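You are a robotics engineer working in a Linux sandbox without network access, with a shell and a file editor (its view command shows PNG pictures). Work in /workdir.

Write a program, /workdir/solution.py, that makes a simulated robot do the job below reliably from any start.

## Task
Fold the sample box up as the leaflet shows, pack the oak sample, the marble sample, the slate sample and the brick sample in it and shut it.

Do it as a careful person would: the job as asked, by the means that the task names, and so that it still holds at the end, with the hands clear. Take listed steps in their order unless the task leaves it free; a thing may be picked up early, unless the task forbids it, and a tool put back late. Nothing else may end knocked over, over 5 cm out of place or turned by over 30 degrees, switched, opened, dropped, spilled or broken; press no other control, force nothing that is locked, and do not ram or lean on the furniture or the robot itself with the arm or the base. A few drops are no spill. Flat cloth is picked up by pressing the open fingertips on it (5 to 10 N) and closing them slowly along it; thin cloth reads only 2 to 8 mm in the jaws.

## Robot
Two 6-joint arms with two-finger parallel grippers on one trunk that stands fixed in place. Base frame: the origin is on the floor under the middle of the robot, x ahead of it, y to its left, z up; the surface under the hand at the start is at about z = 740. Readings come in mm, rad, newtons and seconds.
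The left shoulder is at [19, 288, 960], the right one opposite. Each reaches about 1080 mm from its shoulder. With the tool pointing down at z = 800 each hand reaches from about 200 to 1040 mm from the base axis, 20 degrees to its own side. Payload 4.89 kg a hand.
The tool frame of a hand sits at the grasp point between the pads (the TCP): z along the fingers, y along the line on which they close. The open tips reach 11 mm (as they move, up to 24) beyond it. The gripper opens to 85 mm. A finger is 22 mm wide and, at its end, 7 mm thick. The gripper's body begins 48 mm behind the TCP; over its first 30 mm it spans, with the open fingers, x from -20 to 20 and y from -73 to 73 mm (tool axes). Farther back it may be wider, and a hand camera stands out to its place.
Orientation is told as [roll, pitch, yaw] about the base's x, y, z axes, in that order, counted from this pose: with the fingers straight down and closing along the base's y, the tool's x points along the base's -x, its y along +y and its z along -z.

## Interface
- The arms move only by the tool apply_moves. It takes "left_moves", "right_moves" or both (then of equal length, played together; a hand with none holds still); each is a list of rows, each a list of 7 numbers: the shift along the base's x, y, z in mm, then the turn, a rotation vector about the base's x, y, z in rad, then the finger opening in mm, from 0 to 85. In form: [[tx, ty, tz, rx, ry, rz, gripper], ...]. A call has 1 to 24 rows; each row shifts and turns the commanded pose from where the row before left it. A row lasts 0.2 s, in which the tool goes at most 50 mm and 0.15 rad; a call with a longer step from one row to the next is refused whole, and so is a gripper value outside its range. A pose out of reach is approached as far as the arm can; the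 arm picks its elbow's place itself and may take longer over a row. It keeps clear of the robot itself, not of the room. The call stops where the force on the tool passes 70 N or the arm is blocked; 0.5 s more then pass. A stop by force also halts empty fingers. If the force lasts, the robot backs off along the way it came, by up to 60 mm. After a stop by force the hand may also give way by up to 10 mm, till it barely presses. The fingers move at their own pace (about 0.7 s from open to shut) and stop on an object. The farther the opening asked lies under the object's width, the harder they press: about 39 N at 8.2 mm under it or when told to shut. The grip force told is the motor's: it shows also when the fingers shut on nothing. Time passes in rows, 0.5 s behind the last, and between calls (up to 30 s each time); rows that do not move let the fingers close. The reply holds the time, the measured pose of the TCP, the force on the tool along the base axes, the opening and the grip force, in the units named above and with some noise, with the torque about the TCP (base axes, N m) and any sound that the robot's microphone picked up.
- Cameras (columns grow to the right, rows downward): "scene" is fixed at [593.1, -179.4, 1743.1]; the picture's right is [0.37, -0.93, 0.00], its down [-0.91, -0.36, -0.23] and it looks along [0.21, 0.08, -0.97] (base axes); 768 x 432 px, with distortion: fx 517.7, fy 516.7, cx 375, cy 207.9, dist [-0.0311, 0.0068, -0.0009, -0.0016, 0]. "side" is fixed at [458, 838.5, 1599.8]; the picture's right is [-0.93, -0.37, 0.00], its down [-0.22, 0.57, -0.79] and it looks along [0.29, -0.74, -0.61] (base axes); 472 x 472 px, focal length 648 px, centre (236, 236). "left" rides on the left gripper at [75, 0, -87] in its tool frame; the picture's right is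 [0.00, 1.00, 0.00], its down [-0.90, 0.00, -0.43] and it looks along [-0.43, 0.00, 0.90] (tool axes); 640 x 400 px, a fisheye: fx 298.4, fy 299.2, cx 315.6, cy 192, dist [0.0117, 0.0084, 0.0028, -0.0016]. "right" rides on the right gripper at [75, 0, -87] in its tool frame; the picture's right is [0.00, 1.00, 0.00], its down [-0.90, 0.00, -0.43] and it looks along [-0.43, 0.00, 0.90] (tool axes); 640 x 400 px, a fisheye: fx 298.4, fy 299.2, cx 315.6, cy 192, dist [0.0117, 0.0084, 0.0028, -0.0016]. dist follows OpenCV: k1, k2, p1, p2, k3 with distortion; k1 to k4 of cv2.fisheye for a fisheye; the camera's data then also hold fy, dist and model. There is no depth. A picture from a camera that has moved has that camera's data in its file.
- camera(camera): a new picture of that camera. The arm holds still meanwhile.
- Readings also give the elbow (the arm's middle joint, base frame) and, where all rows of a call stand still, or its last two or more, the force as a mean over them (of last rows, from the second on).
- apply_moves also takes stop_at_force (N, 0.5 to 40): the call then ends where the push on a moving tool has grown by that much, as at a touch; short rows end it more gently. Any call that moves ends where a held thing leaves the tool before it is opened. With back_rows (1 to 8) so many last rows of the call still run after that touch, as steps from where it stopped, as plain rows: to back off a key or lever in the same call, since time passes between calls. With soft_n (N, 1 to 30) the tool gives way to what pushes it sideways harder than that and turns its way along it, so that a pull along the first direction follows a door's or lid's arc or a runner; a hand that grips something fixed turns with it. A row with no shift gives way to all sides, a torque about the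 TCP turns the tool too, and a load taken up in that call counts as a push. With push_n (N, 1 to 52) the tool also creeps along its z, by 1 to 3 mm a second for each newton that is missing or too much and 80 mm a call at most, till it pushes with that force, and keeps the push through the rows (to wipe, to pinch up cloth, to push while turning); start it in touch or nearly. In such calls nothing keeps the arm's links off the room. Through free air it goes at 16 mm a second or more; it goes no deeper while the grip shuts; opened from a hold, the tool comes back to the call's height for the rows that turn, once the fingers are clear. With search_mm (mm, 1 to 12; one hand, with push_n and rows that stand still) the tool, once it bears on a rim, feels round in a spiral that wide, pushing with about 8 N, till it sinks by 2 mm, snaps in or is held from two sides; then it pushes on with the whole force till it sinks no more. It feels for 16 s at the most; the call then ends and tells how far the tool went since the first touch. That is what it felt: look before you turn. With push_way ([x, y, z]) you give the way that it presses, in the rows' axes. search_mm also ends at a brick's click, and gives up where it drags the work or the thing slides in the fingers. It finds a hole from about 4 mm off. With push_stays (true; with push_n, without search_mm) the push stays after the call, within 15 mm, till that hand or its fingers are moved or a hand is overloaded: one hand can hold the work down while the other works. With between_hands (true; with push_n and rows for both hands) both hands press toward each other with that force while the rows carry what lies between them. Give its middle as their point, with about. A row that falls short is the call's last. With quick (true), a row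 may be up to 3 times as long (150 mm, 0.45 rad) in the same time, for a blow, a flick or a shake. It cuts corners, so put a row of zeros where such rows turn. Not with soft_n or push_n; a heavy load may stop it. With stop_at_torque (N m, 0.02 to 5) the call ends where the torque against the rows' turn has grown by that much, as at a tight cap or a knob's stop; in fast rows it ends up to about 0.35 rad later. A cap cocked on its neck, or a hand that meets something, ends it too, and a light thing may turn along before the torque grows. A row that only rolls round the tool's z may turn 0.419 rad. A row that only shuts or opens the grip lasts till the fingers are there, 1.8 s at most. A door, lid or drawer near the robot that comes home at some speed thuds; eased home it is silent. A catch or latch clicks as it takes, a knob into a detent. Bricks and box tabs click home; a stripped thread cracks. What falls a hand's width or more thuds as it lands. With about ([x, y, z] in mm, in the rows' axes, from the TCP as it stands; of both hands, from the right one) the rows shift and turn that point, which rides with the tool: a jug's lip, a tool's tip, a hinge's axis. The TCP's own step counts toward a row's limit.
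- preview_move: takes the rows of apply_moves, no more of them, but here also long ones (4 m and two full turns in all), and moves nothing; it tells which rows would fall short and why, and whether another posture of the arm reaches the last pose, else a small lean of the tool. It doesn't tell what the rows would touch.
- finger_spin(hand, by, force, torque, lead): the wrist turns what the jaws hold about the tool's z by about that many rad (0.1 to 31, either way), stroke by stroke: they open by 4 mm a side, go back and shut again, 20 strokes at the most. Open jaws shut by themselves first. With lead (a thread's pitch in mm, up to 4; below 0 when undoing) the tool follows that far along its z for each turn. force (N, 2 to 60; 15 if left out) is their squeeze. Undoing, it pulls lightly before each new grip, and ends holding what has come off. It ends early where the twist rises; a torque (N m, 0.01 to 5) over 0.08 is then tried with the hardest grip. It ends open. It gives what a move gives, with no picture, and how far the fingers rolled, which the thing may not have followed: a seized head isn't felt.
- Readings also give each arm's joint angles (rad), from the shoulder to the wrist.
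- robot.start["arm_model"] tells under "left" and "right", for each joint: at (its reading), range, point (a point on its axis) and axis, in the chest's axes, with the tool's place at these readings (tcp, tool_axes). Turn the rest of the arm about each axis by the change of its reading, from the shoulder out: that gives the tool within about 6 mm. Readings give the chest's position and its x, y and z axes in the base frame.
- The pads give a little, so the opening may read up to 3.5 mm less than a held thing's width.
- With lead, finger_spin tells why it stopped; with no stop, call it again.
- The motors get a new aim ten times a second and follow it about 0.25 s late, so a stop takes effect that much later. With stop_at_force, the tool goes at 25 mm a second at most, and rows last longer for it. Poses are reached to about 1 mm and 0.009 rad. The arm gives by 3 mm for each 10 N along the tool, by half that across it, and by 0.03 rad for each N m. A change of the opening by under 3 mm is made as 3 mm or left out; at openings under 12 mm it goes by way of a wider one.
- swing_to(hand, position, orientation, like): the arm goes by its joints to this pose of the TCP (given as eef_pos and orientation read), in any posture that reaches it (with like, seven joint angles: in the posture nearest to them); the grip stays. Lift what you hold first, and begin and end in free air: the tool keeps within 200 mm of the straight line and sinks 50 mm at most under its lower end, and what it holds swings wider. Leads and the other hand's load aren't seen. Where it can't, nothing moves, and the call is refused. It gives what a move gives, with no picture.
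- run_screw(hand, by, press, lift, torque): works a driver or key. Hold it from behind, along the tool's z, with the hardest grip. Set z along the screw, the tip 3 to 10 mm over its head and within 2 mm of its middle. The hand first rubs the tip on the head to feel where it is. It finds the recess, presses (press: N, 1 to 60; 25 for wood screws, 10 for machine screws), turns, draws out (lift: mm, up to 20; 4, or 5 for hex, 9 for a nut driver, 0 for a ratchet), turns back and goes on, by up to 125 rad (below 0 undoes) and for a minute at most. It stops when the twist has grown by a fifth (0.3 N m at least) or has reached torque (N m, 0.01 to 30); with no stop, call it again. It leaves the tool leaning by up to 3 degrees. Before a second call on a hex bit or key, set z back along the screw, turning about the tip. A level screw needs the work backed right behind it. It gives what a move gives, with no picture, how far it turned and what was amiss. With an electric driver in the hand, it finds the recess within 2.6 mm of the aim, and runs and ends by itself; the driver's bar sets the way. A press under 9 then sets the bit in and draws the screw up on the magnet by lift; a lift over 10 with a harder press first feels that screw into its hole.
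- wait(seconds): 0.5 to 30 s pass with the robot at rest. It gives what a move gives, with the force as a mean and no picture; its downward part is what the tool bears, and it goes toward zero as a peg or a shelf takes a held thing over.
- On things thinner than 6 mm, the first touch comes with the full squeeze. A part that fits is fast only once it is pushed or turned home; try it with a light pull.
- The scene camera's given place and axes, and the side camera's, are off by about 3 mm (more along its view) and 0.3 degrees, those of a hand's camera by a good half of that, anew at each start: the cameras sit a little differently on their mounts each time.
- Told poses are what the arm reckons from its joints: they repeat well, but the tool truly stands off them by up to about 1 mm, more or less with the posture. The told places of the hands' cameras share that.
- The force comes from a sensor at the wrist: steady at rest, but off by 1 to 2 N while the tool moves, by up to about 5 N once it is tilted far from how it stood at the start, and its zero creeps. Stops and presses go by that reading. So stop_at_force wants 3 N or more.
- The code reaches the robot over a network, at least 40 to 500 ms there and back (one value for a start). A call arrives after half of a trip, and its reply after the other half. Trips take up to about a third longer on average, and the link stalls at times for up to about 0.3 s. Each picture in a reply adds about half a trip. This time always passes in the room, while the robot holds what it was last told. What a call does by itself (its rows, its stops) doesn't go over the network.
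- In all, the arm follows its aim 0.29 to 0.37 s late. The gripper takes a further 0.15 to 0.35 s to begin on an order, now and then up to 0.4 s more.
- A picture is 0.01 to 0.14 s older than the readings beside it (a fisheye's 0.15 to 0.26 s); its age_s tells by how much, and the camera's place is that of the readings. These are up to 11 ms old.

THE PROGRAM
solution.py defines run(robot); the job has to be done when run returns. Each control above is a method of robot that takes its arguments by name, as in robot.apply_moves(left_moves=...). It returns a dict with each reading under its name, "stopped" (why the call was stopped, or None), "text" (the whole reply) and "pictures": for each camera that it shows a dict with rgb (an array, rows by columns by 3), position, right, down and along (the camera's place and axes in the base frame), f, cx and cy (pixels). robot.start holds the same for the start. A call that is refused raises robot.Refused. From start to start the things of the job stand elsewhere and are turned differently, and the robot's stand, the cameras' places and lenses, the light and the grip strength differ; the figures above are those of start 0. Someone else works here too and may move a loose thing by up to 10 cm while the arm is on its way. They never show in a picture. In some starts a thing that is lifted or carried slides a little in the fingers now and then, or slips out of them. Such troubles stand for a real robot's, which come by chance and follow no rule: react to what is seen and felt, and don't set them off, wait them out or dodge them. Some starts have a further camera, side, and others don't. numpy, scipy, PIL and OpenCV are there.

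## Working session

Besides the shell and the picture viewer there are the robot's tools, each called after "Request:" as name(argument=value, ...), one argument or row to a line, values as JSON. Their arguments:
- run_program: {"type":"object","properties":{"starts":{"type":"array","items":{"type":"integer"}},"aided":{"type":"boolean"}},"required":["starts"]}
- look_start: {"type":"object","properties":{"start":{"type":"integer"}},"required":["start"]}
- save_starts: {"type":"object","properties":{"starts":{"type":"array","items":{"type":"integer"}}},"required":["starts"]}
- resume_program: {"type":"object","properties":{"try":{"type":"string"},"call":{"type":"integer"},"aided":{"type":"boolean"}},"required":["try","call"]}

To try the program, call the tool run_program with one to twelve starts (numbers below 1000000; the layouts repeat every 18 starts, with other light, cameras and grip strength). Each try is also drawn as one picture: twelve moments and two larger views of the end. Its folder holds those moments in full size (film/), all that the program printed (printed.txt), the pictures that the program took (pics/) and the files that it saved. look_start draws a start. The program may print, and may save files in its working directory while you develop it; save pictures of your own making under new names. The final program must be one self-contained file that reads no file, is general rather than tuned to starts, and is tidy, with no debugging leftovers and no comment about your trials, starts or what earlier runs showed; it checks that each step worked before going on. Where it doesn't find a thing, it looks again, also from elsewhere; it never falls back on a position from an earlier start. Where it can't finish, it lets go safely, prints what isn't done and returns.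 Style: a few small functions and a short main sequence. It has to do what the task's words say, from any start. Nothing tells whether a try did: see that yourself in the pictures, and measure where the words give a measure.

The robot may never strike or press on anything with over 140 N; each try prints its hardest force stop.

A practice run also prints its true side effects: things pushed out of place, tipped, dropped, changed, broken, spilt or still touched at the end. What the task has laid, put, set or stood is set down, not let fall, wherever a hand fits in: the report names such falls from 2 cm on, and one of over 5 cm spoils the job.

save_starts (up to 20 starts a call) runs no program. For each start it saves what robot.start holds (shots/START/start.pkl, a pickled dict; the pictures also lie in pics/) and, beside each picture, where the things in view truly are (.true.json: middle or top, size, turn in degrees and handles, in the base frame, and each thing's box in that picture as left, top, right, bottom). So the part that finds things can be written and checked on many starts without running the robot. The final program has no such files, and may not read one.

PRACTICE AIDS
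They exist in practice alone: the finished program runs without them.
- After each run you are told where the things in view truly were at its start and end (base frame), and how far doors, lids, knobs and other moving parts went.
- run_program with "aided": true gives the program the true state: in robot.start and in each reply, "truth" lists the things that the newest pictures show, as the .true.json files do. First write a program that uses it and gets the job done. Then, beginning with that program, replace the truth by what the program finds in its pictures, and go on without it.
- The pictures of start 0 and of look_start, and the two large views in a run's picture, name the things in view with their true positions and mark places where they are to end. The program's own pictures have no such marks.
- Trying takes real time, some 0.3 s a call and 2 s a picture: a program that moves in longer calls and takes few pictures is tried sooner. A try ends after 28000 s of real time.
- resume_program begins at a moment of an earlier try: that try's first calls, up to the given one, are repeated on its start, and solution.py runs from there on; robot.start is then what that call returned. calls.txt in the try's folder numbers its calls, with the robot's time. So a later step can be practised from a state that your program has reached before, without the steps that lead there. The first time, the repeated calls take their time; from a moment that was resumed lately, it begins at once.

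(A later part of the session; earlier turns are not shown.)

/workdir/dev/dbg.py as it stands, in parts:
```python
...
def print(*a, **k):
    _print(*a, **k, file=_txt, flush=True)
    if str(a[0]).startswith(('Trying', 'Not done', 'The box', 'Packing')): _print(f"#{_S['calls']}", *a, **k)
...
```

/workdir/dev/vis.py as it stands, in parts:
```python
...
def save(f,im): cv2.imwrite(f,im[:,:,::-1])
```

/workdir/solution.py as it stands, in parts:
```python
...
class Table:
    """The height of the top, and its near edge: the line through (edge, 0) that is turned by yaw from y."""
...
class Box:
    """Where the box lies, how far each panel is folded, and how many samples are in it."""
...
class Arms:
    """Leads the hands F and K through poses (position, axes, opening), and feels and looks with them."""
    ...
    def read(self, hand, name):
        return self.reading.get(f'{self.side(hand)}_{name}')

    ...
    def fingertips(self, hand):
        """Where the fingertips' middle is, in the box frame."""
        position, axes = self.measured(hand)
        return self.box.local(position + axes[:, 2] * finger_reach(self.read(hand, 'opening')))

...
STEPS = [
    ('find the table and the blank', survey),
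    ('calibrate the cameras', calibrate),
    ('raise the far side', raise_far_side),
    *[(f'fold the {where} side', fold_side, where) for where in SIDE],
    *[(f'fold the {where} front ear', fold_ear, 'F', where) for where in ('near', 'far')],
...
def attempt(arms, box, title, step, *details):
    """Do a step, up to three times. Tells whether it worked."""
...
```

View /workdir/runs/069_start80106/film.png

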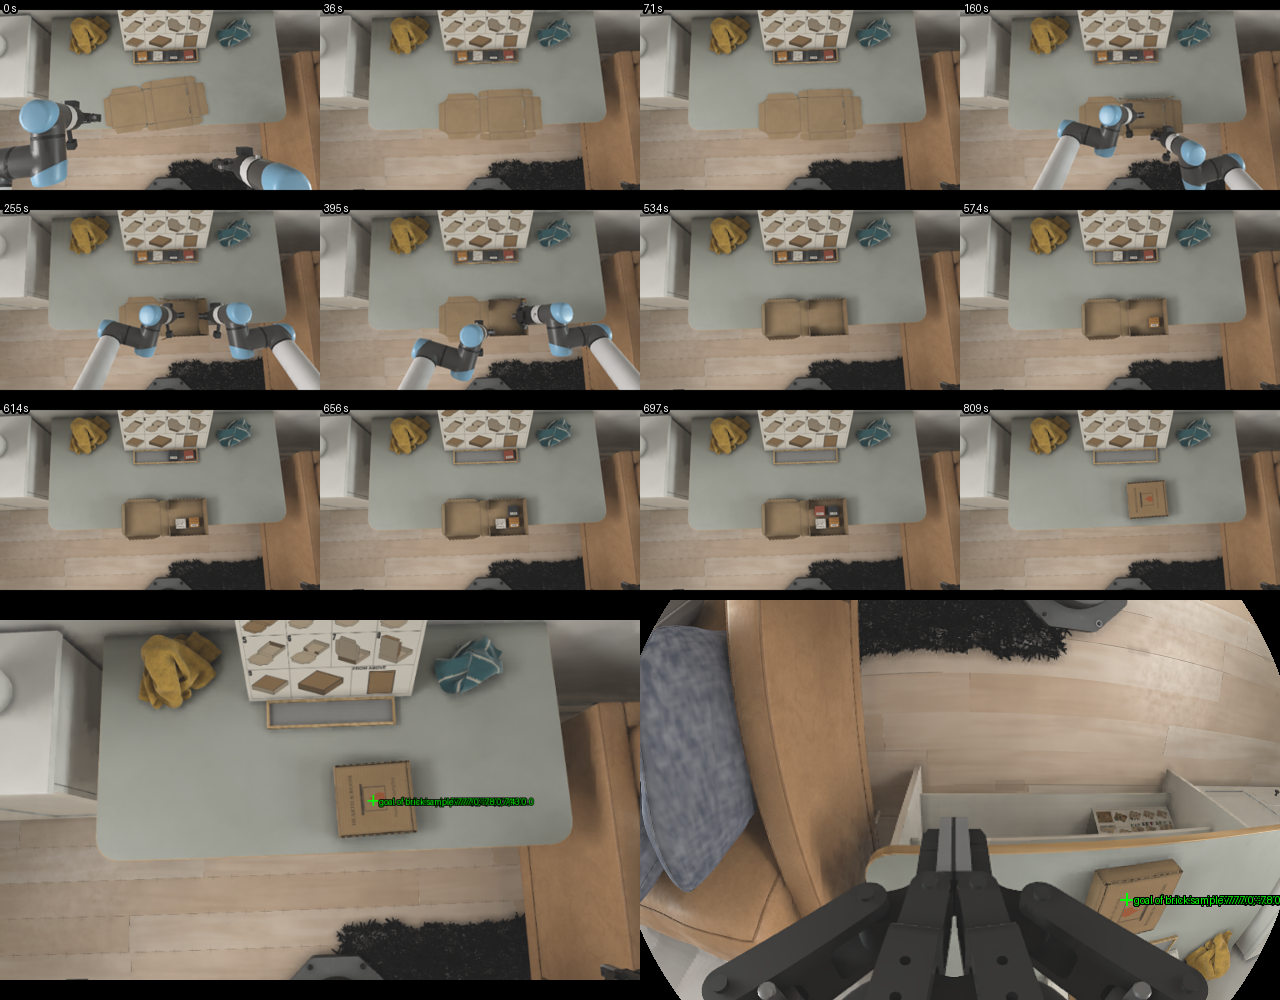

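```bash
cd /workdir && paste <(sed -n 60,170p runs/069_start80106/calls.txt) <(sed -n 60,170p runs/069_start80004/calls.txt) | column -t | awk 'NR%2==1' ; grep -n "^def " solution.py | sed -n 1,100p
```

```text
46:def require(condition, trouble):
53:def sin(a):
57:def cos(a):
61:def turn(axis, a):
65:def finger_reach(opening):
70:def tool_pose(point, lean, opening=0, offset=(0, 0, 0)):
76:def shifted(pose, by=0, opening=None):
80:def blank():
166:def outer_face(radius, a):
171:def on_lid(wall, lid, x, along, inside=0):
178:def project(cam, points):
196:def grid(middle, yaw, half, step):
203:def colours_at(cam, points):
210:def table_colour(cam, table):
218:def find_edge(cam, table):
233:def card_map(cam, table, points):
240:def silhouette(cam, box, points):
252:def fit_box(cam, box, hinges=(), ways=(X, Y)):
278:def search_box(cam, box, mirror, hinges=()):
293:def sample_faces(name, step):
304:def match_sample(cam, table, name, middle, half, step):
327:def row(start, goal):
470:def find_blank(arms, box):
480:def find_box(arms, box, hinges=()):
489:def locate(arms, box, hinges=(), hand='F', height=260):
501:def feel_table(arms, box):
510:def drag(arms, box, cam, shift, spin):
531:def place_blank(arms, box, depth, slack):
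543:def survey(arms, box):
551:def calibrate(arms, box):
583:def holder(box, hand, x, y, z, lean=25):
588:def hold_down(arms, box, hand):
606:def bend(arms, hand, pose, start, peak, back, seconds):
617:def raise_far_side(arms, box):
647:def fold_side(arms, box, where):
668:def fold_ear(arms, box, hand, where):
691:def raise_front_wall(arms, box):
707:def hook_front_wall(arms, box):
725:def roll_front_wall(arms, box):
763:def lock_front_wall(arms, box):
774:def raise_back_wall(arms, box):
790:def twist(arms, box, name, pose, peak):
807:def fold_wing(arms, box, where):
818:def fold_flap(arms, box):
830:def open_lid_wide(arms, box):
844:def topple(arms, box):
851:def find_sample(arms, box, name):
862:def lean_to_reach(place):
868:def pick(arms, box, hand, name, score, place, yaw, lean):
886:def put(arms, box, hand, spot, ground, lean):
912:def pack(arms, box, name):
935:def tuck_wings(arms, box):
970:def tuck_flap(arms, box):
993:def push_onto_table(arms, box):
1030:def withdraw(arms, hand):
1044:def attempt(arms, box, title, step, *details):
1058:def run(robot):bash: column: command not found
```

```bash
cd /workdir && paste <(sed -n 50,190p runs/069_start80106/calls.txt) <(sed -n 50,190p runs/069_start80004/calls.txt) | awk 'NR%2==1' ; sed -n 585,790p solution.py; sed -n 1025,1067p solution.py
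```

```text
50 102.5 s apply_moves	50 108.9 s apply_moves
52 105.9 s apply_moves	52 112.6 s apply_moves
54 111.4 s wait	54 118.3 s wait
56 115.3 s wait	56 122.4 s wait
58 121.1 s apply_moves	58 127.7 s apply_moves
60 123.5 s apply_moves	60 130.4 s apply_moves
62 135.5 s wait	62 142.7 s wait
64 140.0 s wait	64 147.4 s wait
66 142.8 s apply_moves	66 151.4 s apply_moves
68 146.1 s apply_moves	68 155.0 s apply_moves
70 159.8 s wait	70 168.9 s wait
72 164.3 s wait	72 173.6 s wait
74 167.7 s apply_moves	74 177.3 s apply_moves
76 170.4 s apply_moves	76 180.3 s apply_moves
78 179.2 s wait	78 189.4 s wait
80 183.7 s wait	80 194.2 s wait
82 188.1 s apply_moves	82 198.8 s apply_moves
84 192.1 s apply_moves	84 203.9 s apply_moves
86 201.1 s wait	86 213.1 s wait
88 205.6 s wait	88 217.8 s wait
90 210.2 s apply_moves	90 222.6 s apply_moves
92 216.2 s apply_moves	92 229.1 s apply_moves
94 223.5 s wait	94 236.6 s wait
96 227.2 s wait	96 240.5 s wait
98 232.2 s apply_moves	98 245.8 s apply_moves
100 237.1 s apply_moves	100 251.1 s apply_moves
102 244.6 s apply_moves	102 258.8 s apply_moves
104 247.3 s apply_moves	104 261.7 s apply_moves
106 250.9 s apply_moves	106 266.3 s apply_moves
108 253.5 s apply_moves	108 269.1 s apply_moves
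110 256.2 s apply_moves	110 272.3 s apply_moves
112 259.2 s apply_moves	112 275.6 s apply_moves
114 263.9 s apply_moves	114 279.9 s apply_moves
116 268.1 s apply_moves	116 284.8 s apply_moves
118 271.9 s apply_moves	118 289.1 s apply_moves
120 274.7 s apply_moves	120 292.0 s apply_moves
122 278.9 s apply_moves	122 294.0 s camera
124 284.3 s apply_moves	124 297.9 s apply_moves
126 286.5 s apply_moves	126 301.2 s apply_moves
128 290.2 s apply_moves	128 303.4 s camera
130 294.0 s apply_moves	130 309.4 s apply_moves
132 297.6 s apply_moves	132 313.6 s apply_moves
134 300.4 s apply_moves	134 321.1 s apply_moves
136 304.6 s apply_moves	136 327.8 s apply_moves
138 310.0 s apply_moves	138 331.9 s apply_moves
140 312.2 s apply_moves	140 336.8 s apply_moves
142 315.9 s apply_moves	142 344.5 s apply_moves
144 319.7 s apply_moves	144 351.2 s apply_moves
146 323.3 s apply_moves	146 355.5 s apply_moves
148 326.1 s apply_moves	148 360.1 s apply_moves
150 330.7 s apply_moves	150 366.8 s apply_moves
152 335.7 s apply_moves	152 378.0 s apply_moves
154 338.2 s apply_moves	154 382.1 s apply_moves
156 340.9 s apply_moves	156 385.5 s camera
158 342.9 s apply_moves	158 391.1 s apply_moves
160 346.6 s apply_moves	160 398.0 s apply_moves
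162 349.6 s apply_moves	162 407.1 s apply_moves
164 353.6 s apply_moves	164 411.7 s apply_moves
166 357.0 s apply_moves	166 415.3 s camera
168 361.0 s apply_moves	168 420.7 s apply_moves
170 369.9 s wait	170 427.7 s apply_moves
172 374.4 s wait	172 436.6 s apply_moves
174 378.7 s apply_moves	174 441.5 s apply_moves
176 383.3 s apply_moves	176 445.2 s camera
178 392.2 s wait	178 450.9 s apply_moves
180 396.7 s wait	180 457.8 s apply_moves
182 401.0 s apply_moves	182 466.7 s apply_moves
184 407.4 s apply_moves	184 471.1 s apply_moves
186 418.9 s wait	186 473.1 s camera
188 422.8 s wait	188 477.6 s apply_moves
190 428.2 s apply_moves	190 484.2 s apply_moves
    return box.tip([x, y, z], turn(X, -END[hand] * lean), 0, (0, 7 * END[hand], 0))


def hold_down(arms, box, hand):
    """See that this hand, and only it, presses the box on the table: by its floor, or by its wall once packed."""
    def pose(z):
        if hand == 'K':
            return holder(box, 'K', 5, 50, z)
        if box.packed:
            return box.tip([0, -88, WALL + z], turn(Z, 90))
        return box.tip([5, -40, z], turn(X, 25) @ turn(Z, 90), 0, (11, 0, 0))

    if not arms.holds_down(hand):
        arms.travel(**{hand: [pose(80), pose(14)]})
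        arms.move(**{hand: [pose(2)]}, step=2.5)
        arms.press(hand, 30, push_stays=True)
    for other in END.keys() - {hand}:
        if arms.holds_down(other):
            arms.lift(other, 80)


def bend(arms, hand, pose, start, peak, back, seconds):
    """Lead a panel from start to peak, let its crease set there and come back. Returns how hard it pushed."""
    def sweep(a, b):
        arms.move(**{hand: [pose(angle) for angle in np.linspace(a, b, int(abs(b - a) / 9) + 2)[1:]]})

    sweep(start, peak)
    pushed = arms.feel(hand, seconds)
    sweep(peak, back)
    return np.linalg.norm(pushed - arms.feel(hand, 1))


def raise_far_side(arms, box):
    """Rock the blank over the table's edge, slip a finger under its far side and bend that up."""
    def fork(x, z, opening=64):
        lean = turn(Y, 28) @ turn(X, 25) @ turn(Z, 90)
        return box.tip([x, -10, z], lean, opening, (11, -opening / 2, 0))

    def under(a):
        run, rise = outer_face(25, a)
        return fork(FLOOR_X + run, rise - 1, 64 if a < 60 else 44)

    def rocker(x, z):
        return holder(box, 'K', x, 50, z)

    place_blank(arms, box, WORK_DEPTH, 1)
    locate(arms, box)
    arms.travel(K=[rocker(-101, 70), rocker(-101, 6)], F=[fork(134, 70), fork(134, 3)])
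    lever = 90 - box.table.depth(box.origin)
    arms.move(K=[rocker(-101, 2 * HALF - lever * sin(10))], step=4)
    arms.move(F=[fork(110, 3)], step=10)
    arms.move(K=[rocker(-101, 6)], step=4)
    arms.lift('K', 70)
    hold_down(arms, box, 'K')
    push = bend(arms, 'F', under, 15, 110, 40, 2)
    arms.travel(F=[fork(128, 22), fork(128, 80)])
    if push < 1.5:
        arms.lift('K', 80)
        raise Failed('the far side stayed flat')
    box.folds['far side'] = 55


def fold_side(arms, box, where):
    s, name = SIDE[where], f'{where} side'

    def pose(a, out=0):
        run, rise = outer_face(30, a)
        lean = turn(X, 15) @ turn(Y, s * np.interp(a, [10, 40], [25, 12]))
        return box.tip([s * (FLOOR_X + run + out), -40, HALF + rise], lean, 0, (s * 11, -7, 0))

    hold_down(arms, box, 'K')
    locate(arms, box, ['far side'])
    start, out = (40, 16) if where == 'far' else (-34, 26)
    clear = pose(start, out)
    arms.travel(F=[shifted(clear, (box.table.z + 110 - clear[0][2]) * Z), clear, pose(start)])
    push = bend(arms, 'F', pose, start, 162, 65, 8)
    arms.lift('F', 60)
    require(push > 2.5, f'the {name} did not go along')
    box.folds.update({name: 87, f'{where} front ear': -15, f'{where} back ear': -15})
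    if where == 'near':
        locate(arms, box)


def fold_ear(arms, box, hand, where):
    """Bend an ear inward, and feel between the jaws that it has stayed there."""
    s, end = SIDE[where], END[hand]
    name = f"{where} {'front' if hand == 'F' else 'back'} ear"

    def pose(a, z=14):
        along, normal = np.array([-s * sin(a), end * cos(a)]), np.array([s * cos(a), end * sin(a)])
        gap = HALF + np.abs(normal) @ [11, 10]
        return box.tip([*([s * 87, end * 88] + 36 * along + gap * normal), z], turn(X, -end * 10))

    def jaws(z):
        return box.tip([s * 60, end * 90, z], np.eye(3), 34)

    hold_down(arms, box, 'K' if hand == 'F' else 'F')
    arms.travel(**{hand: [pose(-45, 70), pose(-45)]})
    bend(arms, hand, pose, -45, 155, 60, 3)
    arms.travel(**{hand: [pose(60, 60), *[jaws(60)] * 4, jaws(22)]})
    stayed = arms.grip(hand, 0) > 1.5
    arms.travel(**{hand: [*[jaws(22)] * 4, jaws(70)]})
    require(stayed, f'the {name} did not stay folded')
    box.folds[name] = 87


def raise_front_wall(arms, box):
    """Reach under the front wall where it overhangs the table, and bend it up against the ears."""
    def pose(a, x=-70):
        run, rise = outer_face(27, a)
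        offset = (-11 * max(0, cos(a)), 7, 0)
        return box.tip([x, -FLOOR_Y - run, HALF + rise], turn(Z, 30) @ turn(Y, -55), 0, offset)

    hold_down(arms, box, 'K')
    clear = pose(-40, -113)
    arms.travel(F=[shifted(clear, 100 * Z), clear, pose(-40)])
    push = bend(arms, 'F', pose, -40, 88, 30, 3)
    arms.travel(F=[clear, shifted(clear, box.axes @ [10, -70, 110])])
    require(push > 1.5, 'the front wall did not go along')
    box.folds['front wall'] = 50


def hook_front_wall(arms, box):
    """Bend the front wall's upper part inward with shut fingers: open ones would give way."""
    def against(hinge, radius, a):
        lean, normal = turn(X, 20), np.array([0, -sin(a), -cos(a)])
        outline = np.array([(0, -7, 0), (0, 7, 0), (0, -13, -4), (0, 13, -4)]) @ (lean @ DOWN).T
        gap = HALF + np.max(outline @ -normal)
        return box.tip([0, hinge[0] - radius * cos(a), hinge[1] + radius * sin(a)] + gap * normal, lean)

    foot, top = (-FLOOR_Y, HALF), (-FLOOR_Y - 3, HALF + WALL)
    hold_down(arms, box, 'K')
    start = against(foot, 70, 28)
    arms.travel(F=[shifted(start, 80 * Z), start])
    arms.move(F=[against(foot, 70, a) for a in range(40, 81, 10)])
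    push = bend(arms, 'F', lambda a: against(top, 25 + a / 15, a), 80, 192, 100, 4)
    arms.travel(F=[box.tip([0, -130, 110], turn(X, 20))])
    require(push > 1.5, 'the inner wall did not go along')


def roll_front_wall(arms, box):
    """Roll the inner wall down over the ears between the jaws, till it lies against the front wall."""
    def inner_pad(y, z, lean=30, opening=60):
        return box.tip([0, y, z], turn(X, lean), opening, (0, opening / 2, 0))

    def down(a, out):
        run, rise = outer_face(30, 180 + a)
        lean = np.interp(a, [0, 30, 60], [30, 15, 0])
        opening = round((WALL_TOP + HALF - run + 1) / cos(lean))
        return inner_pad(WALL_TOP - FLOOR_Y - run - out, HALF + WALL + rise + 1, lean, opening)

    def pinch(lean, width, opening):
        return shifted(box.tip([0, -93, 41], turn(X, lean), width, (0, -width / 2, -25)), opening=opening)

    hold_down(arms, box, 'K')
    arms.travel(F=[inner_pad(-135, 120), inner_pad(-135, 56), inner_pad(-110, 58)])
    arms.move(F=[inner_pad(-90, 62), inner_pad(-72, 62), inner_pad(-66, 58), inner_pad(-62, 50), *[down(0, 7)] * 2])
    for a, out in ((15, 7), (30, 7), (42, 7), (54, 5), (62, 1)):
        arms.move(F=[down(a, out)] * 2)
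    # The tabs scrape over the floor, so the inner pad has to lift the inner wall as it pushes: the hand rocks.
    for _ in range(6):
        arms.move(F=[pinch(-12, 24, 24)] * 2)
        arms.move(F=[pinch(-12, 15, 0)] * 4)
        arms.move(F=[pinch(0, 8, 0)], step=0.5)
        if 6.5 < arms.read('F', 'opening') < 10 and arms.fingertips('F')[2] < 30:
            arms.grip('F', 5)
            arms.press('F', 48, rows=8)
            arms.grip('F', 24)
            arms.lift('F', 35)
        if arms.clicks >= 2:
            break
    arms.grip('F', 27)
    arms.lift('F', 70)
    box.folds.update({'front wall': 90, 'wall top': 90, 'inner wall': 90, 'far side': 89, 'near side': 89})
    seen, _ = fit_box(arms.look_down('F', [30, -60, 260]), box, ['front wall'], ways=())
    require(seen.folds['front wall'] > 72, 'the inner wall did not roll in')


def lock_front_wall(arms, box):
    """Press the double wall home, so that its tabs sit in the floor's slots."""
    hold_down(arms, box, 'K')
    arms.travel(F=[box.tip([0, -88, z], np.eye(3)) for z in (70, 48)])
    for force in (12, 40 if arms.clicks else 50):
        arms.press('F', force, rows=6)
    arms.lift('F', 50)
    require(arms.clicks, 'the tabs did not click')
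    locate(arms, box)


def raise_back_wall(arms, box):
    """Lift the lid where it overhangs the table till the back wall stands."""
    def pose(a, out=0):
        flat, x = max(0, cos(a)), -68 if box.folds['near wing'] else -97
        point = [x - out, FLOOR_Y + 105 * cos(a) + 14 * sin(a), 105 * sin(a) - 12 * flat]
        return box.tip(point, turn(Z, -30) @ turn(Y, -55), 0, (-11 * flat, 0, 0))

    hold_down(arms, box, 'F')
    arms.travel(K=[shifted(pose(-6, 42), 100 * Z), pose(-6, 42), pose(0)])
    bend(arms, 'K', pose, 0, 96, 32, 8)
    arms.travel(K=[pose(32, 45), shifted(pose(32, 45), 200 * Z)])
    box.folds['back wall'] = 40
    locate(arms, box, ['back wall'], 'K', 385)
    require(box.folds['back wall'] > 22, 'the back wall did not stay up')


def twist(arms, box, name, pose, peak):
    ('tuck the wings in', tuck_wings),
    ('tuck the flap in', tuck_flap),
    ('push the box onto the table', push_onto_table)]


def withdraw(arms, hand):
    """Set down a sample if the hand holds one, let go, and back the hand off along its fingers and upward."""
    width = arms.read(hand, 'opening')
    with suppress(Failed):
        if width > arms.aim(hand)[2] + 1.5:
            if width > 40:
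                arms.move(**{hand: [shifted(arms.aim(hand), -arms.fingertips(hand)[2] * Z)]}, step=4, stop_at_force=4)
            arms.grip(hand, min(85, width + 10))
    if arms.fingertips(hand)[2] < 180:
        with suppress(Failed):
            back = shifted(arms.aim(hand), -50 * arms.aim(hand)[1][:, 2])
            arms.travel(**{hand: [back, arms.raised(back, 150)]})


def attempt(arms, box, title, step, *details):
    """Do a step, up to three times. Tells whether it worked."""
    for _ in range(3):
        try:
            step(arms, box, *details)
            return True
        except (Failed, arms.robot.Refused) as trouble:
            print(f'Trying to {title}: {trouble}')
            for hand in END:
                if not arms.holds_down(hand):
                    withdraw(arms, hand)
    return False


def run(robot):
    box = Box(Table())
    arms = Arms(robot, box)
    for index, step in enumerate(STEPS):
        if not attempt(arms, box, *step):
            for hand in END:
                withdraw(arms, hand)
            print('Not done:', '; '.join(title for title, *_ in STEPS[index:]))
            return
    print('The box is folded, packed and shut.')
```

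```bash
cd /workdir && grep -n "clicks" solution.py; sed -n 335,385p solution.py; ls runs/069_start80106/pics | grep png; ls runs/069_start80004/pics | grep png | tr '\n' ' '; grep -n camera runs/069_start80106/calls.txt | tr '\n' ';'; echo; grep -n camera runs/069_start80004/calls.txt | tr '\n' ';'
```

```text
339:        self.camera_shifts, self.clicks = {}, 0
382:            self.clicks += self.reading['text'].count('click')
754:        if arms.clicks >= 2:
767:    for force in (12, 40 if arms.clicks else 50):
770:    require(arms.clicks, 'the tabs did not click')

    def __init__(self, robot, box):
        self.robot, self.box, self.reading = robot, box, robot.start
        self.aims = {self.side(hand): (*self.measured(hand), 85) for hand in END}
        self.camera_shifts, self.clicks = {}, 0

    def side(self, hand):
        return 'left' if END[hand] * self.box.mirror > 0 else 'right'

    def read(self, hand, name):
        return self.reading.get(f'{self.side(hand)}_{name}')

    def aim(self, hand):
        return self.aims[self.side(hand)]

    def measured(self, hand):
        lean = Rotation.from_euler('xyz', self.read(hand, 'orientation')).as_matrix()
        return np.array(self.read(hand, 'eef_pos'), float), lean @ DOWN

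    def fingertips(self, hand):
        """Where the fingertips' middle is, in the box frame."""
        position, axes = self.measured(hand)
        return self.box.local(position + axes[:, 2] * finger_reach(self.read(hand, 'opening')))

    def holds_down(self, hand):
        return bool(self.read(hand, 'still pressing with'))

    def paths(self, ways, step):
        """Cut the hands' ways into steps that a row can make, the same number for each hand."""
        paths = {hand: [self.aim(hand)] for hand in ways}
        for goals in zip(*ways.values()):
            legs = [row(path[-1], goal) for path, goal in zip(paths.values(), goals)]
            count = int(max(max(np.linalg.norm(leg[:3]) / step, np.linalg.norm(leg[3:6]) / 0.13) for leg in legs)) + 1
            for path, leg in zip(paths.values(), legs):
                position, axes, _ = path[-1]
                path += [(position + t * leg[:3], Rotation.from_rotvec(t * leg[3:6]).as_matrix() @ axes, leg[6])
                         for t in np.arange(1, count + 1) / count]
        return paths

    def move(self, step=40, carrying=False, **options):
        """Take F, K or both through their lists of poses. Tells whether stop_at_force ended the move."""
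        paths = self.paths({hand: options.pop(hand) for hand in END if hand in options}, step)
        for first in range(0, max(map(len, paths.values())) - 1, 24):
            parts = {hand: path[first:first + 25] for hand, path in paths.items()}
            rows = {f'{self.side(hand)}_moves': [row(*leg).tolist() for leg in zip(part, part[1:])]
                    for hand, part in parts.items()}
            self.reading = self.robot.apply_moves(**rows, **options)
            self.clicks += self.reading['text'].count('click')
            stopped, short = self.reading['stopped'], 'out of reach' in self.reading['text']
            for hand, part in parts.items():
                adrift = stopped or short or 'push_n' in options
000_left.png
000_right.png
000_scene.png
000_side.png
002_scene.png
004_scene.png
012_scene.png
023_scene.png
024_scene.png
026_left.png
032_right.png
040_right.png
044_scene.png
054_scene.png
056_right.png
075_right.png
086_right.png
096_right.png
191_right.png
197_right.png
229_left.png
240_left.png
251_left.png
262_left.png
270_left.png
274_scene.png
276_scene.png
278_left.png
280_left.png
292_scene.png
294_scene.png
296_scene.png
298_scene.png
300_left.png
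302_left.png
314_scene.png
316_scene.png
318_scene.png
320_scene.png
322_right.png
324_right.png
336_scene.png
338_scene.png
340_scene.png
342_scene.png
344_right.png
346_right.png
357_scene.png
359_scene.png
370_left.png
385_right.png
398_right.png
400_right.png
406_scene.png
000_left.png 000_right.png 000_scene.png 000_side.png 002_scene.png 004_scene.png 012_scene.png 023_scene.png 024_scene.png 026_left.png 032_right.png 040_right.png 044_scene.png 054_scene.png 056_right.png 075_right.png 086_right.png 096_right.png 152_right.png 158_right.png 191_left.png 202_left.png 214_left.png 225_left.png 233_left.png 237_scene.png 239_scene.png 241_left.png 243_left.png 255_scene.png 257_scene.png 259_scene.png 261_scene.png 263_left.png 265_left.png 277_scene.png 279_scene.png 281_scene.png 283_scene.png 285_right.png 287_right.png 299_scene.png 301_scene.png 303_scene.png 305_scene.png 307_right.png 309_right.png 321_scene.png 323_scene.png 335_left.png 350_right.png 363_right.png 365_right.png 371_scene.png 2:2 2.5 s camera;4:4 4.0 s camera;10:10 18.3 s camera;18:18 36.2 s camera;19:19 37.3 s camera;21:21 41.3 s camera;25:25 52.5 s camera;31:31 65.7 s camera;34:34 71.1 s camera;42:42 86.7 s camera;44:44 91.4 s camera;59:59 121.2 s camera;67:67 142.9 s camera;75:75 167.8 s camera;157:157 341.0 s camera;163:163 349.7 s camera;191:191 428.3 s camera;201:201 456.7 s camera;211:211 485.0 s camera;221:221 511.4 s camera;229:229 527.0 s camera;232:232 533.7 s camera;234:234 536.2 s camera;236:236 543.3 s camera;238:238 546.2 s camera;249:249 572.2 s camera;251:251 573.8 s camera;253:253 577.5 s camera;255:255 579.1 s camera;257:257 586.5 s camera;259:259 589.5 s camera;270:270 614.2 s camera;272:272 615.7 s camera;274:274 619.4 s camera;276:276 621.0 s camera;278:278 628.6 s camera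;280:280 631.6 s camera;291:291 654.8 s camera;293:293 656.3 s camera;295:295 660.0 s camera;297:297 661.6 s camera;299:299 668.9 s camera;301:301 671.8 s camera;312:312 695.8 s camera;314:314 697.3 s camera;325:325 733.2 s camera;339:339 765.9 s camera;351:351 795.0 s camera;353:353 797.3 s camera;359:359 808.8 s camera;
2:2 2.4 s camera;4:4 4.1 s camera;10:10 20.0 s camera;18:18 39.6 s camera;19:19 40.8 s camera;21:21 45.1 s camera;25:25 55.8 s camera;31:31 69.9 s camera;34:34 75.8 s camera;42:42 92.4 s camera;44:44 97.3 s camera;59:59 127.9 s camera;67:67 151.6 s camera;75:75 177.5 s camera;122:122 294.0 s camera;128:128 303.4 s camera;156:156 385.5 s camera;166:166 415.3 s camera;176:176 445.2 s camera;186:186 473.1 s camera;194:194 489.8 s camera;197:197 496.6 s camera;199:199 498.6 s camera;201:201 505.9 s camera;203:203 509.1 s camera;214:214 536.5 s camera;216:216 538.4 s camera;218:218 542.4 s camera;220:220 544.2 s camera;222:222 551.8 s camera;224:224 555.0 s camera;235:235 581.5 s camera;237:237 583.5 s camera;239:239 587.6 s camera;241:241 589.6 s camera;243:243 597.3 s camera;245:245 600.6 s camera;256:256 626.0 s camera;258:258 628.0 s camera;260:260 632.0 s camera;262:262 634.0 s camera;264:264 641.6 s camera;266:266 645.0 s camera;277:277 670.5 s camera;279:279 672.5 s camera;290:290 709.3 s camera;305:305 745.0 s camera;317:317 772.8 s camera;319:319 775.4 s camera;325:325 788.0 s camera;
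```

```bash
cd /workdir && ls; ls dev | head -80; grep -il "tab" runs/069_start80106/* 2>/dev/null; ls runs/069_start80106 runs/069_start80106/film
```

```text
__pycache__
dev
pics
runs
shots
solution.py
src
start0
v
base.py
col.py
dbg.py
drop.py
drop.sh
dry.py
e1.py
e2.py
e3.py
e4.py
e5.py
e6.py
e7.py
e8.py
e9.py
edgetest.py
final_v1.py
fv.py
grid.py
mk.py
mk.sh
mkprev.sh
mv.sh
ov.py
plain.py
prev.py
reach.py
s2.py
s3.py
stats.py
steps.py
sub.py
t1.py
t2.py
t3.py
t4.py
t5.py
t6.py
t7.py
t8.py
t9.py
tilt.py
vis.py
runs/069_start80106/film.png
runs/069_start80106/solution.py
runs/069_start80106:
calls.txt
film
film.png
pics
printed.txt
solution.py

runs/069_start80106/film:
00_0s.png
01_36s.png
02_71s.png
03_160s.png
04_255s.png
05_395s.png
06_534s.png
07_574s.png
08_614s.png
09_656s.png
10_697s.png
11_809s.png
```

```bash
cd /workdir && python3 - <<'E'
from PIL import Image
import glob
rows=[]
for d,ns in (('069_start80106',['191_right','197_right']),('069_start80004',['152_right','158_right'])):
    ims=[Image.open(f'runs/{d}/pics/{n}.png').convert('RGB') for n in ns]
    rows.append(ims)
W,H=rows[0][0].size
o=Image.new('RGB',(2*W,2*H))
for j,r in enumerate(rows):
    for i,im in enumerate(r): o.paste(im,(i*W,j*H))
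o.save('v/tabs80106.png')
E
cat dev/mk.py; ls src; cp solution.py dev/final_069.py
```

```text
"""mk.py final | mk.py dev [stop] [try index]"""
import sys, glob, json, os
src=''.join(open(f).read() for f in sorted(glob.glob('/workdir/src/*.py')))
if sys.argv[1]!='final':
    stop=int(sys.argv[2]) if len(sys.argv)>2 else 99; resume=None
    if len(sys.argv)>4:
        d=glob.glob(f'/workdir/runs/{sys.argv[3]}*')[0]
        resume=json.load(open(glob.glob(d+'/**/states.json',recursive=True)[0]))[sys.argv[4]]; print('resume',d.split('/')[-1],'call',resume['calls'])
    if resume and os.environ.get('OFF'):
        o=[float(v) for v in os.environ['OFF'].split(',')]; resume['origin']=[resume['origin'][0]+o[0],resume['origin'][1]+o[1],resume['origin'][2]]
    src+=f'\n_STOP, _RESUME, _TRUE = {stop}, {resume!r}, range(99)\n_ONCE = {bool(os.environ.get("ONCE"))}\n_EVERY = [{os.environ.get("EVERY","")}]\n'+open('/workdir/dev/dbg.py').read()
    if os.environ.get('EXTRA'): src+=open(os.environ['EXTRA']).read()
open('/workdir/solution.py','w').write(src); compile(src,'s','exec')
a_head.py
b_see.py
c_arms.py
d_find.py
e_fold.py
f_pack.py
```

View /workdir/v/tabs80106.png

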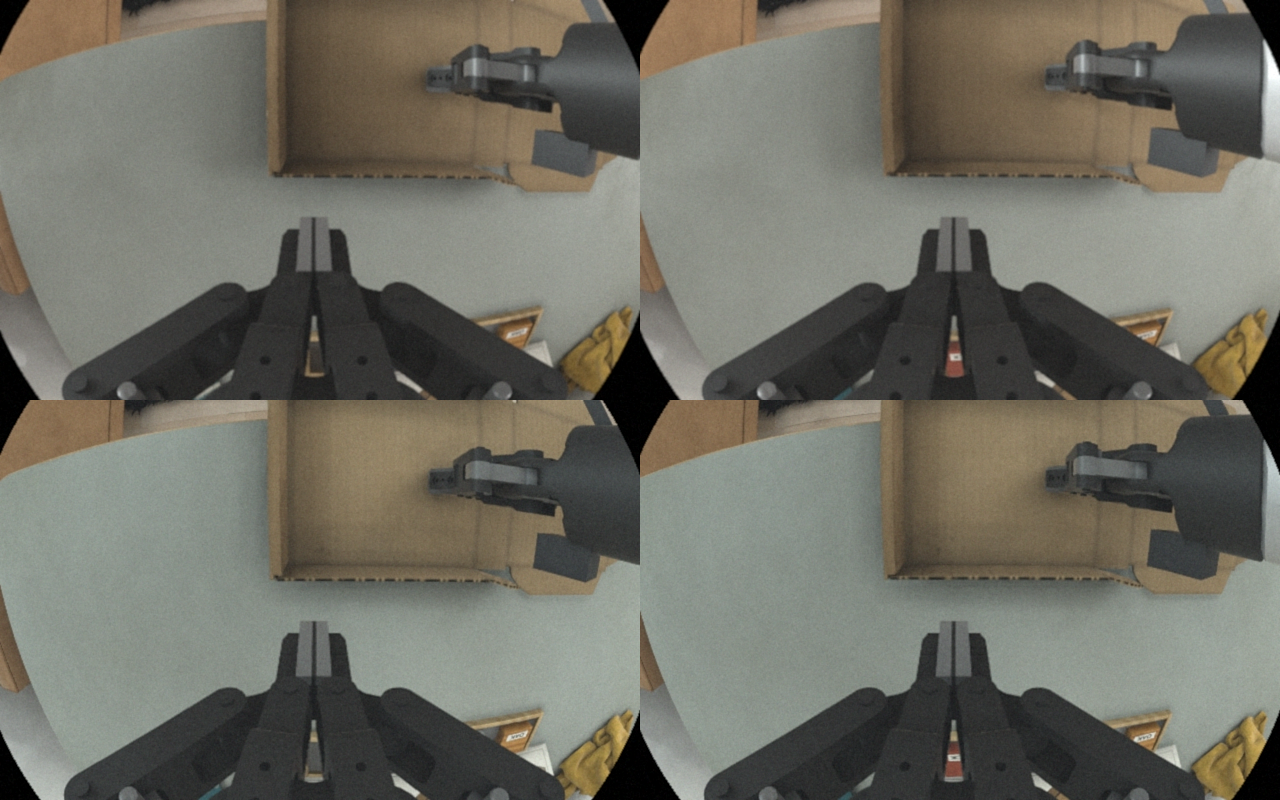

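```bash
cd /workdir && sed -n 1008,1027p solution.py && cat dev/final_069.py > solution.py && cat >> solution.py <<'E'


_move = Arms.move
def _logged(self, *a, **k):
    before = self.clicks
    try:
        return _move(self, *a, **k)
    finally:
        if _LOG[0] or self.clicks != before:
            print(round(self.reading['clock'], 1), 'clicks', self.clicks, 'open', self.read('F', 'opening'),
                  'tips', np.round(self.fingertips('F'), 1), 'push' if 'push_n' in k else '',
                  [l for l in self.reading['text'].splitlines() if 'click' in l or 'sound' in l])
Arms.move = _logged
_LOG = [False]
def run(robot):
    box = Box(Table())
    arms = Arms(robot, box)
    for step in STEPS:
        _LOG[0] = step[1] in (roll_front_wall, lock_front_wall)
        print('STEP', step[0])
        if not attempt(arms, box, *step) or step[1] is lock_front_wall:
            return
E
python3 -m py_compile solution.py
```

```text
STEPS = [
    ('find the table and the blank', survey),
    ('calibrate the cameras', calibrate),
    ('raise the far side', raise_far_side),
    *[(f'fold the {where} side', fold_side, where) for where in SIDE],
    *[(f'fold the {where} front ear', fold_ear, 'F', where) for where in ('near', 'far')],
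    ('raise the front wall', raise_front_wall),
    ('crease the inner wall', hook_front_wall),
    ('roll the inner wall in', roll_front_wall),
    ('lock the front wall', lock_front_wall),
    *[(f'fold the {where} back ear', fold_ear, 'K', where) for where in SIDE],
    ('raise the back wall', raise_back_wall),
    *[(f'fold the {where} wing', fold_wing, where) for where in ('near', 'far')],
    ('fold the flap', fold_flap),
    ('open the lid wide', open_lid_wide),
    *[(f'pack the {name} sample', pack, name) for name in SAMPLE_COLOURS],
    ('raise the lid', raise_back_wall),
    ('tuck the wings in', tuck_wings),
    ('tuck the flap in', tuck_flap),
    ('push the box onto the table', push_onto_table)]
```

Request:
run_program(
  starts=[80106],
)

```text
start 80106: the program ran to its end; ended at 288 s after 128 calls; force stops 0; side effects: sample box is still touched; picture: runs/070_start80106/film.png
truly, at the start (base frame, mm): sample box middle [766.0, -4.0, 741.0], turned 6.0 degrees; oak sample middle [1008.0, 133.0, 753.0], turned -87.0 degrees; sample box inside top [765.0, -3.0, 743.0], turned 6.0 degrees; marble sample middle [1008.0, 54.0, 753.0], turned -94.0 degrees; slate sample middle [1008.0, -25.0, 753.0], turned -92.0 degrees; brick sample middle [1008.0, -104.0, 753.0], turned -85.0 degrees; sample box lid flap middle [732.0, 313.0, 741.0], turned to 0.0 degrees (shut 90.0, open 0.0); sample box lid middle [743.0, 212.0, 741.0], turned to 0.0 degrees (shut 90.0, open 0.0); sample box left lid wing middle [646.0, 204.0, 741.0], turned to 0.0 degrees (shut 90.0, open 0.0); sample box right lid wing middle [839.0, 225.0, 741.0], turned to 0.0 degrees (shut 90.0, open 0.0); sample box left front ear middle [672.0, -127.0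, 741.0], turned to 0.0 degrees (shut 90.0, open 0.0); sample box back wall middle [754.0, 106.0, 741.0], turned to -0.0 degrees (shut 90.0, open 0.0); sample box left back ear middle [649.0, 95.0, 741.0], turned to 0.0 degrees (shut 90.0, open 0.0); sample box left side middle [660.0, -15.0, 741.0], turned to 0.0 degrees (shut 90.0, open 0.0); sample box right back ear middle [859.0, 117.0, 741.0], turned to 0.0 degrees (shut 90.0, open 0.0); sample box wall top middle [780.0, -138.0, 741.0], turned to 0.0 degrees (shut 90.0, open 0.0)
truly, at the end (base frame, mm): sample box middle [691.0, -76.0, 741.0], turned 0.0 degrees; oak sample middle [1008.0, 133.0, 753.0], turned -87.0 degrees; sample box inside top [691.0, -74.0, 743.0], turned 0.0 degrees; marble sample middle [1008.0, 54.0, 753.0], turned -94.0 degrees; slate sample middle [1008.0, -25.0, 753.0], turned -92.0 degrees; brick sample middle [1008.0, -104.0, 753.0], turned -85.0 degrees; sample box back wall middle [691.0, 35.0, 741.0], turned to 0.0 degrees (shut 90.0, open 0.0); sample box right side middle [778.0, -76.0, 761.0], turned to 89.2 degrees (shut 90.0, open 0.0); sample box right back ear middle [783.0, 34.0, 761.0], turned to -13.0 degrees (shut 90.0, open 0.0); sample box left side middle [604.0, -76.0, 761.0], turned to 89.2 degrees (shut 90.0, open 0.0); sample box left back ear middle [597.0, 33.0, 761.0], turned to -19.7 degrees (shut 90.0, open 0.0); sample box inner wall middle [691.0, -161.0, 761.0], turned to 88.3 degrees (shut 90.0, open 0.0); sample box wall top middle [691.0, -165.0, 781.0], turned to 90.7 degrees (shut 90.0, open 0.0); sample box front wall middle [691.0, -168.0, 761.0], turned to 89.2 degrees (shut 90.0, open 0.0); sample box right front ear middle [754.0, -164.0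, 761.0], turned to 89.5 degrees (shut 90.0, open 0.0); sample box left front ear middle [629.0, -165.0, 761.0], turned to 89.5 degrees (shut 90.0, open 0.0)
truly, parts that move: sample box lid flap turns from 90 (shut) to 0 (open) degrees: 0 at the start, 0 to 0 on the way, 0 at the end; sample box lid turns from 90 (shut) to 0 (open) degrees: 0 at the start, 0 to 0 on the way, -0 at the end; sample box left lid wing turns from 90 (shut) to 0 (open) degrees: 0 at the start, 0 to 0 on the way, -0 at the end; sample box right lid wing turns from 90 (shut) to 0 (open) degrees: 0 at the start, 0 to 0 on the way, 0 at the end; sample box left front ear turns from 90 (shut) to 0 (open) degrees: 0 at the start, -41 to 151.7 on the way, 89.5 at the end; sample box back wall turns from 90 (shut) to 0 (open) degrees: -0 at the start, -0 to -0 on the way, 0 at the end; sample box left back ear turns from 90 (shut) to 0 (open) degrees: 0 at the start, -40.9 to 0 on the way, -19.7 at the end; sample box left side turns from 90 (shut) to 0 (open) degrees: 0 at the start, 0 to 149.4 on the way, 89.2 at the end
STEP find the table and the blank
STEP calibrate the cameras
STEP raise the far side
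STEP fold the far side
STEP fold the near side
STEP fold the near front ear
STEP fold the far front ear
STEP raise the front wall
STEP crease the inner wall
STEP roll the inner wall in
252.5 clicks 0 open 60.7 tips [  -0.6 -136.    43.1]  []
254.4 clicks 0 open 45.1 tips [ -0.2 -80.4  32.7]  []
255.7 clicks 0 open 42.5 tips [ -0.1 -81.   28.8]  []
257.0 clicks 0 open 38.1 tips [ -0.3 -82.3  24.2]  []
258.1 clicks 0 open 33.3 tips [ -0.4 -82.9  21.7]  []
259.7 clicks 0 open 28.9 tips [ -0.6 -83.2  18.7]  []
261.4 clicks 0 open 25.2 tips [ -0.6 -81.5  17.4]  []
262.6 clicks 0 open 25.9 tips [ -0.6 -85.3  15.9]  []
265.1 clicks 0 open 12.9 tips [ -0.6 -90.1  17.2]  []
267.4 clicks 0 open 9.2 tips [ -0.5 -88.1  16.8]  []
268.9 clicks 0 open 9.2 tips [ -0.5 -88.1  16.8]  []
271.2 clicks 2 open 9.2 tips [  1.4 -88.    2.3] push ['heard: click, click']
274.5 clicks 2 open 24.4 tips [  1.2 -87.9   2.8]  []
275.4 clicks 2 open 24.4 tips [ -0.9 -88.8  17.2]  []
276.9 clicks 2 open 27.8 tips [ -0.8 -88.9  18.3]  []
278.0 clicks 2 open 27.8 tips [ -1.3 -89.   87.9]  []
279.6 clicks 2 open 0.0 tips [ 88.9 -59.7 139.8]  []
STEP lock the front wall
281.4 clicks 2 open 0.0 tips [  0.2 -88.5  47.9]  []
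283.3 clicks 2 open 0.0 tips [  0.6 -88.   42.4] push []
285.2 clicks 2 open 0.0 tips [  0.7 -87.   41.3] push []
286.3 clicks 2 open 0.0 tips [  0.2 -88.4  72.8]  []
288.2 clicks 2 open 0.0 tips [ 88.7 -39.7 139.5]  []
```

```bash
cd /workdir && sed -n 106,164p runs/069_start80106/calls.txt | tr '\n' ';'; echo; sed -n 106,128p runs/070_start80106/calls.txt | tr '\n' ';'; cat > solution.py <<'E'
def run(robot):
    print(robot.start['text'][:900])
E
```

```text
106 250.9 s apply_moves;107 252.2 s apply_moves;108 253.5 s apply_moves;109 254.6 s apply_moves;110 256.2 s apply_moves;111 257.9 s apply_moves;112 259.2 s apply_moves;113 261.6 s apply_moves;114 263.9 s apply_moves;115 265.8 s apply_moves;116 268.1 s apply_moves;117 271.0 s apply_moves;118 271.9 s apply_moves;119 273.2 s apply_moves;120 274.7 s apply_moves;121 277.0 s apply_moves;122 278.9 s apply_moves;123 281.2 s apply_moves;124 284.3 s apply_moves;125 285.2 s apply_moves;126 286.5 s apply_moves;127 287.9 s apply_moves;128 290.2 s apply_moves;129 291.7 s apply_moves;130 294.0 s apply_moves;131 296.7 s apply_moves;132 297.6 s apply_moves;133 298.9 s apply_moves;134 300.4 s apply_moves;135 302.7 s apply_moves;136 304.6 s apply_moves;137 306.9 s apply_moves;138 310.0 s apply_moves;139 310.9 s apply_moves;140 312.2 s apply_moves;141 313.6 s apply_moves;142 315.9 s apply_moves;143 317.4 s apply_moves;144 319.7 s apply_moves;145 322.4 s apply_moves;146 323.3 s apply_moves;147 324.6 s apply_moves;148 326.1 s apply_moves;149 328.4 s apply_moves;150 330.7 s apply_moves;151 333.0 s apply_moves;152 335.7 s apply_moves;153 336.6 s apply_moves;154 338.2 s apply_moves;155 339.2 s apply_moves;156 340.9 s apply_moves;157 341.0 s camera;158 342.9 s apply_moves;159 344.8 s apply_moves;160 346.6 s apply_moves;161 347.7 s apply_moves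;162 349.6 s apply_moves;163 349.7 s camera;164 353.6 s apply_moves;
106 254.4 s apply_moves;107 255.7 s apply_moves;108 257.0 s apply_moves;109 258.1 s apply_moves;110 259.7 s apply_moves;111 261.4 s apply_moves;112 262.6 s apply_moves;113 265.1 s apply_moves;114 267.4 s apply_moves;115 268.9 s apply_moves;116 271.2 s apply_moves;117 274.5 s apply_moves;118 275.4 s apply_moves;119 276.9 s apply_moves;120 278.0 s apply_moves;121 279.6 s apply_moves;122 279.8 s camera;123 281.4 s apply_moves;124 283.3 s apply_moves;125 285.2 s apply_moves;126 286.3 s apply_moves;127 288.2 s apply_moves;128 288.3 s camera;
```

Request:
resume_program(
  try="069_start80106",
  call=117,
)

```text
start 80106: the program ran to its end; ended at 271 s after 0 calls; force stops 0; side effects: sample box is still touched; picture: runs/071_start80106/film.png
truly, at the start (base frame, mm): sample box middle [766.0, -4.0, 741.0], turned 6.0 degrees; oak sample middle [1008.0, 133.0, 753.0], turned -87.0 degrees; sample box inside top [765.0, -3.0, 743.0], turned 6.0 degrees; marble sample middle [1008.0, 54.0, 753.0], turned -94.0 degrees; slate sample middle [1008.0, -25.0, 753.0], turned -92.0 degrees; brick sample middle [1008.0, -104.0, 753.0], turned -85.0 degrees; sample box lid flap middle [732.0, 313.0, 741.0], turned to 0.0 degrees (shut 90.0, open 0.0); sample box lid middle [743.0, 212.0, 741.0], turned to 0.0 degrees (shut 90.0, open 0.0); sample box left lid wing middle [646.0, 204.0, 741.0], turned to 0.0 degrees (shut 90.0, open 0.0); sample box right lid wing middle [839.0, 225.0, 741.0], turned to 0.0 degrees (shut 90.0, open 0.0); sample box left front ear middle [672.0, -127.0, 741.0], turned to 0.0 degrees (shut 90.0, open 0.0); sample box back wall middle [754.0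, 106.0, 741.0], turned to -0.0 degrees (shut 90.0, open 0.0); sample box left back ear middle [649.0, 95.0, 741.0], turned to 0.0 degrees (shut 90.0, open 0.0); sample box left side middle [660.0, -15.0, 741.0], turned to 0.0 degrees (shut 90.0, open 0.0); sample box right back ear middle [859.0, 117.0, 741.0], turned to 0.0 degrees (shut 90.0, open 0.0); sample box wall top middle [780.0, -138.0, 741.0], turned to 0.0 degrees (shut 90.0, open 0.0)
truly, at the end (base frame, mm): sample box middle [690.0, -77.0, 741.0], turned 0.0 degrees; oak sample middle [1008.0, 133.0, 753.0], turned -87.0 degrees; sample box inside top [690.0, -75.0, 743.0], turned 0.0 degrees; marble sample middle [1008.0, 54.0, 753.0], turned -94.0 degrees; slate sample middle [1008.0, -25.0, 753.0], turned -92.0 degrees; brick sample middle [1008.0, -104.0, 753.0], turned -85.0 degrees; sample box inner wall middle [690.0, -162.0, 763.0], turned to 100.1 degrees (shut 90.0, open 0.0); sample box front wall middle [690.0, -169.0, 761.0], turned to 89.4 degrees (shut 90.0, open 0.0); sample box wall top middle [690.0, -165.0, 781.0], turned to 78.7 degrees (shut 90.0, open 0.0); sample box right front ear middle [753.0, -165.0, 762.0], turned to 89.5 degrees (shut 90.0, open 0.0); sample box back wall middle [690.0, 34.0, 741.0], turned to 0.0 degrees (shut 90.0, open 0.0); sample box left front ear middle [628.0, -165.0, 761.0], turned to 89.5 degrees (shut 90.0, open 0.0); sample box right side middle [777.0, -77.0, 761.0], turned to 88.3 degrees (shut 90.0, open 0.0); sample box right back ear middle [782.0, 33.0, 761.0], turned to -12.8 degrees (shut 90.0, open 0.0); sample box left side middle [604.0, -77.0, 761.0], turned to 89.5 degrees (shut 90.0, open 0.0); sample box left back ear middle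 [596.0, 32.0, 761.0], turned to -21.2 degrees (shut 90.0, open 0.0)
truly, parts that move: sample box lid flap turns from 90 (shut) to 0 (open) degrees: 0 at the start, 0 to 0 on the way, 0 at the end; sample box lid turns from 90 (shut) to 0 (open) degrees: 0 at the start, 0 to 0 on the way, -0 at the end; sample box left lid wing turns from 90 (shut) to 0 (open) degrees: 0 at the start, 0 to 0 on the way, -0 at the end; sample box right lid wing turns from 90 (shut) to 0 (open) degrees: 0 at the start, 0 to 0 on the way, 0 at the end; sample box left front ear turns from 90 (shut) to 0 (open) degrees: 0 at the start, -43.9 to 150.3 on the way, 89.5 at the end; sample box back wall turns from 90 (shut) to 0 (open) degrees: -0 at the start, -0 to -0 on the way, 0 at the end; sample box left back ear turns from 90 (shut) to 0 (open) degrees: 0 at the start, -43.8 to 0 on the way, -21.2 at the end; sample box left side turns from 90 (shut) to 0 (open) degrees: 0 at the start, 0 to 150.1 on the way, 89.5 at the end
clock: 271.0
left_eef_pos: [699.4, -23.0, 764.5]
left_orientation: [-0.45, -0.01, 0.002]
left_ft_force: [-0.9, 1.0, 31.2]
left_mean force: [-0.86, 1.09, 31.11]
left_still pressing with: 30
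left_torque: [-0.08, 0.02, 0.05]
left_opening: 0.0
left_finger_force: 35.1
left_joint angles: [0.3, 0.867, 0.0, 1.456, 2.473, 1.145, 0.332]
left_elbow: [367.8, 317.0, 1235.2]
right_eef_pos: [692.4, -166.6, 767.1]
right_orientation: [0.007, -0.003, -0.001]
right_ft_force: [-0.5, -0.1, 1.8]
right_mean force: [-0.36, -0.65, 2.43]
right_torque: [0.09, 0.01, 0.01]
right_opening: 24.4
right_finger_force: 0.2
right_joint angles: [0.18, 0.726, 0.0, 1.602, 2.334, 1.564, 0.183]
right_elbow: [336.9, -362.0, 1278.0]
right joints allow a turn about the tool's z of: [2.793, -3.142]
chest position: [-0.6, 0.0, 960.0]
chest axes: [[1.0, 0.0, 0.0007], [0.0, 1.0, -0.0001], [-0.0007, 0.0001, 1.0]]
```

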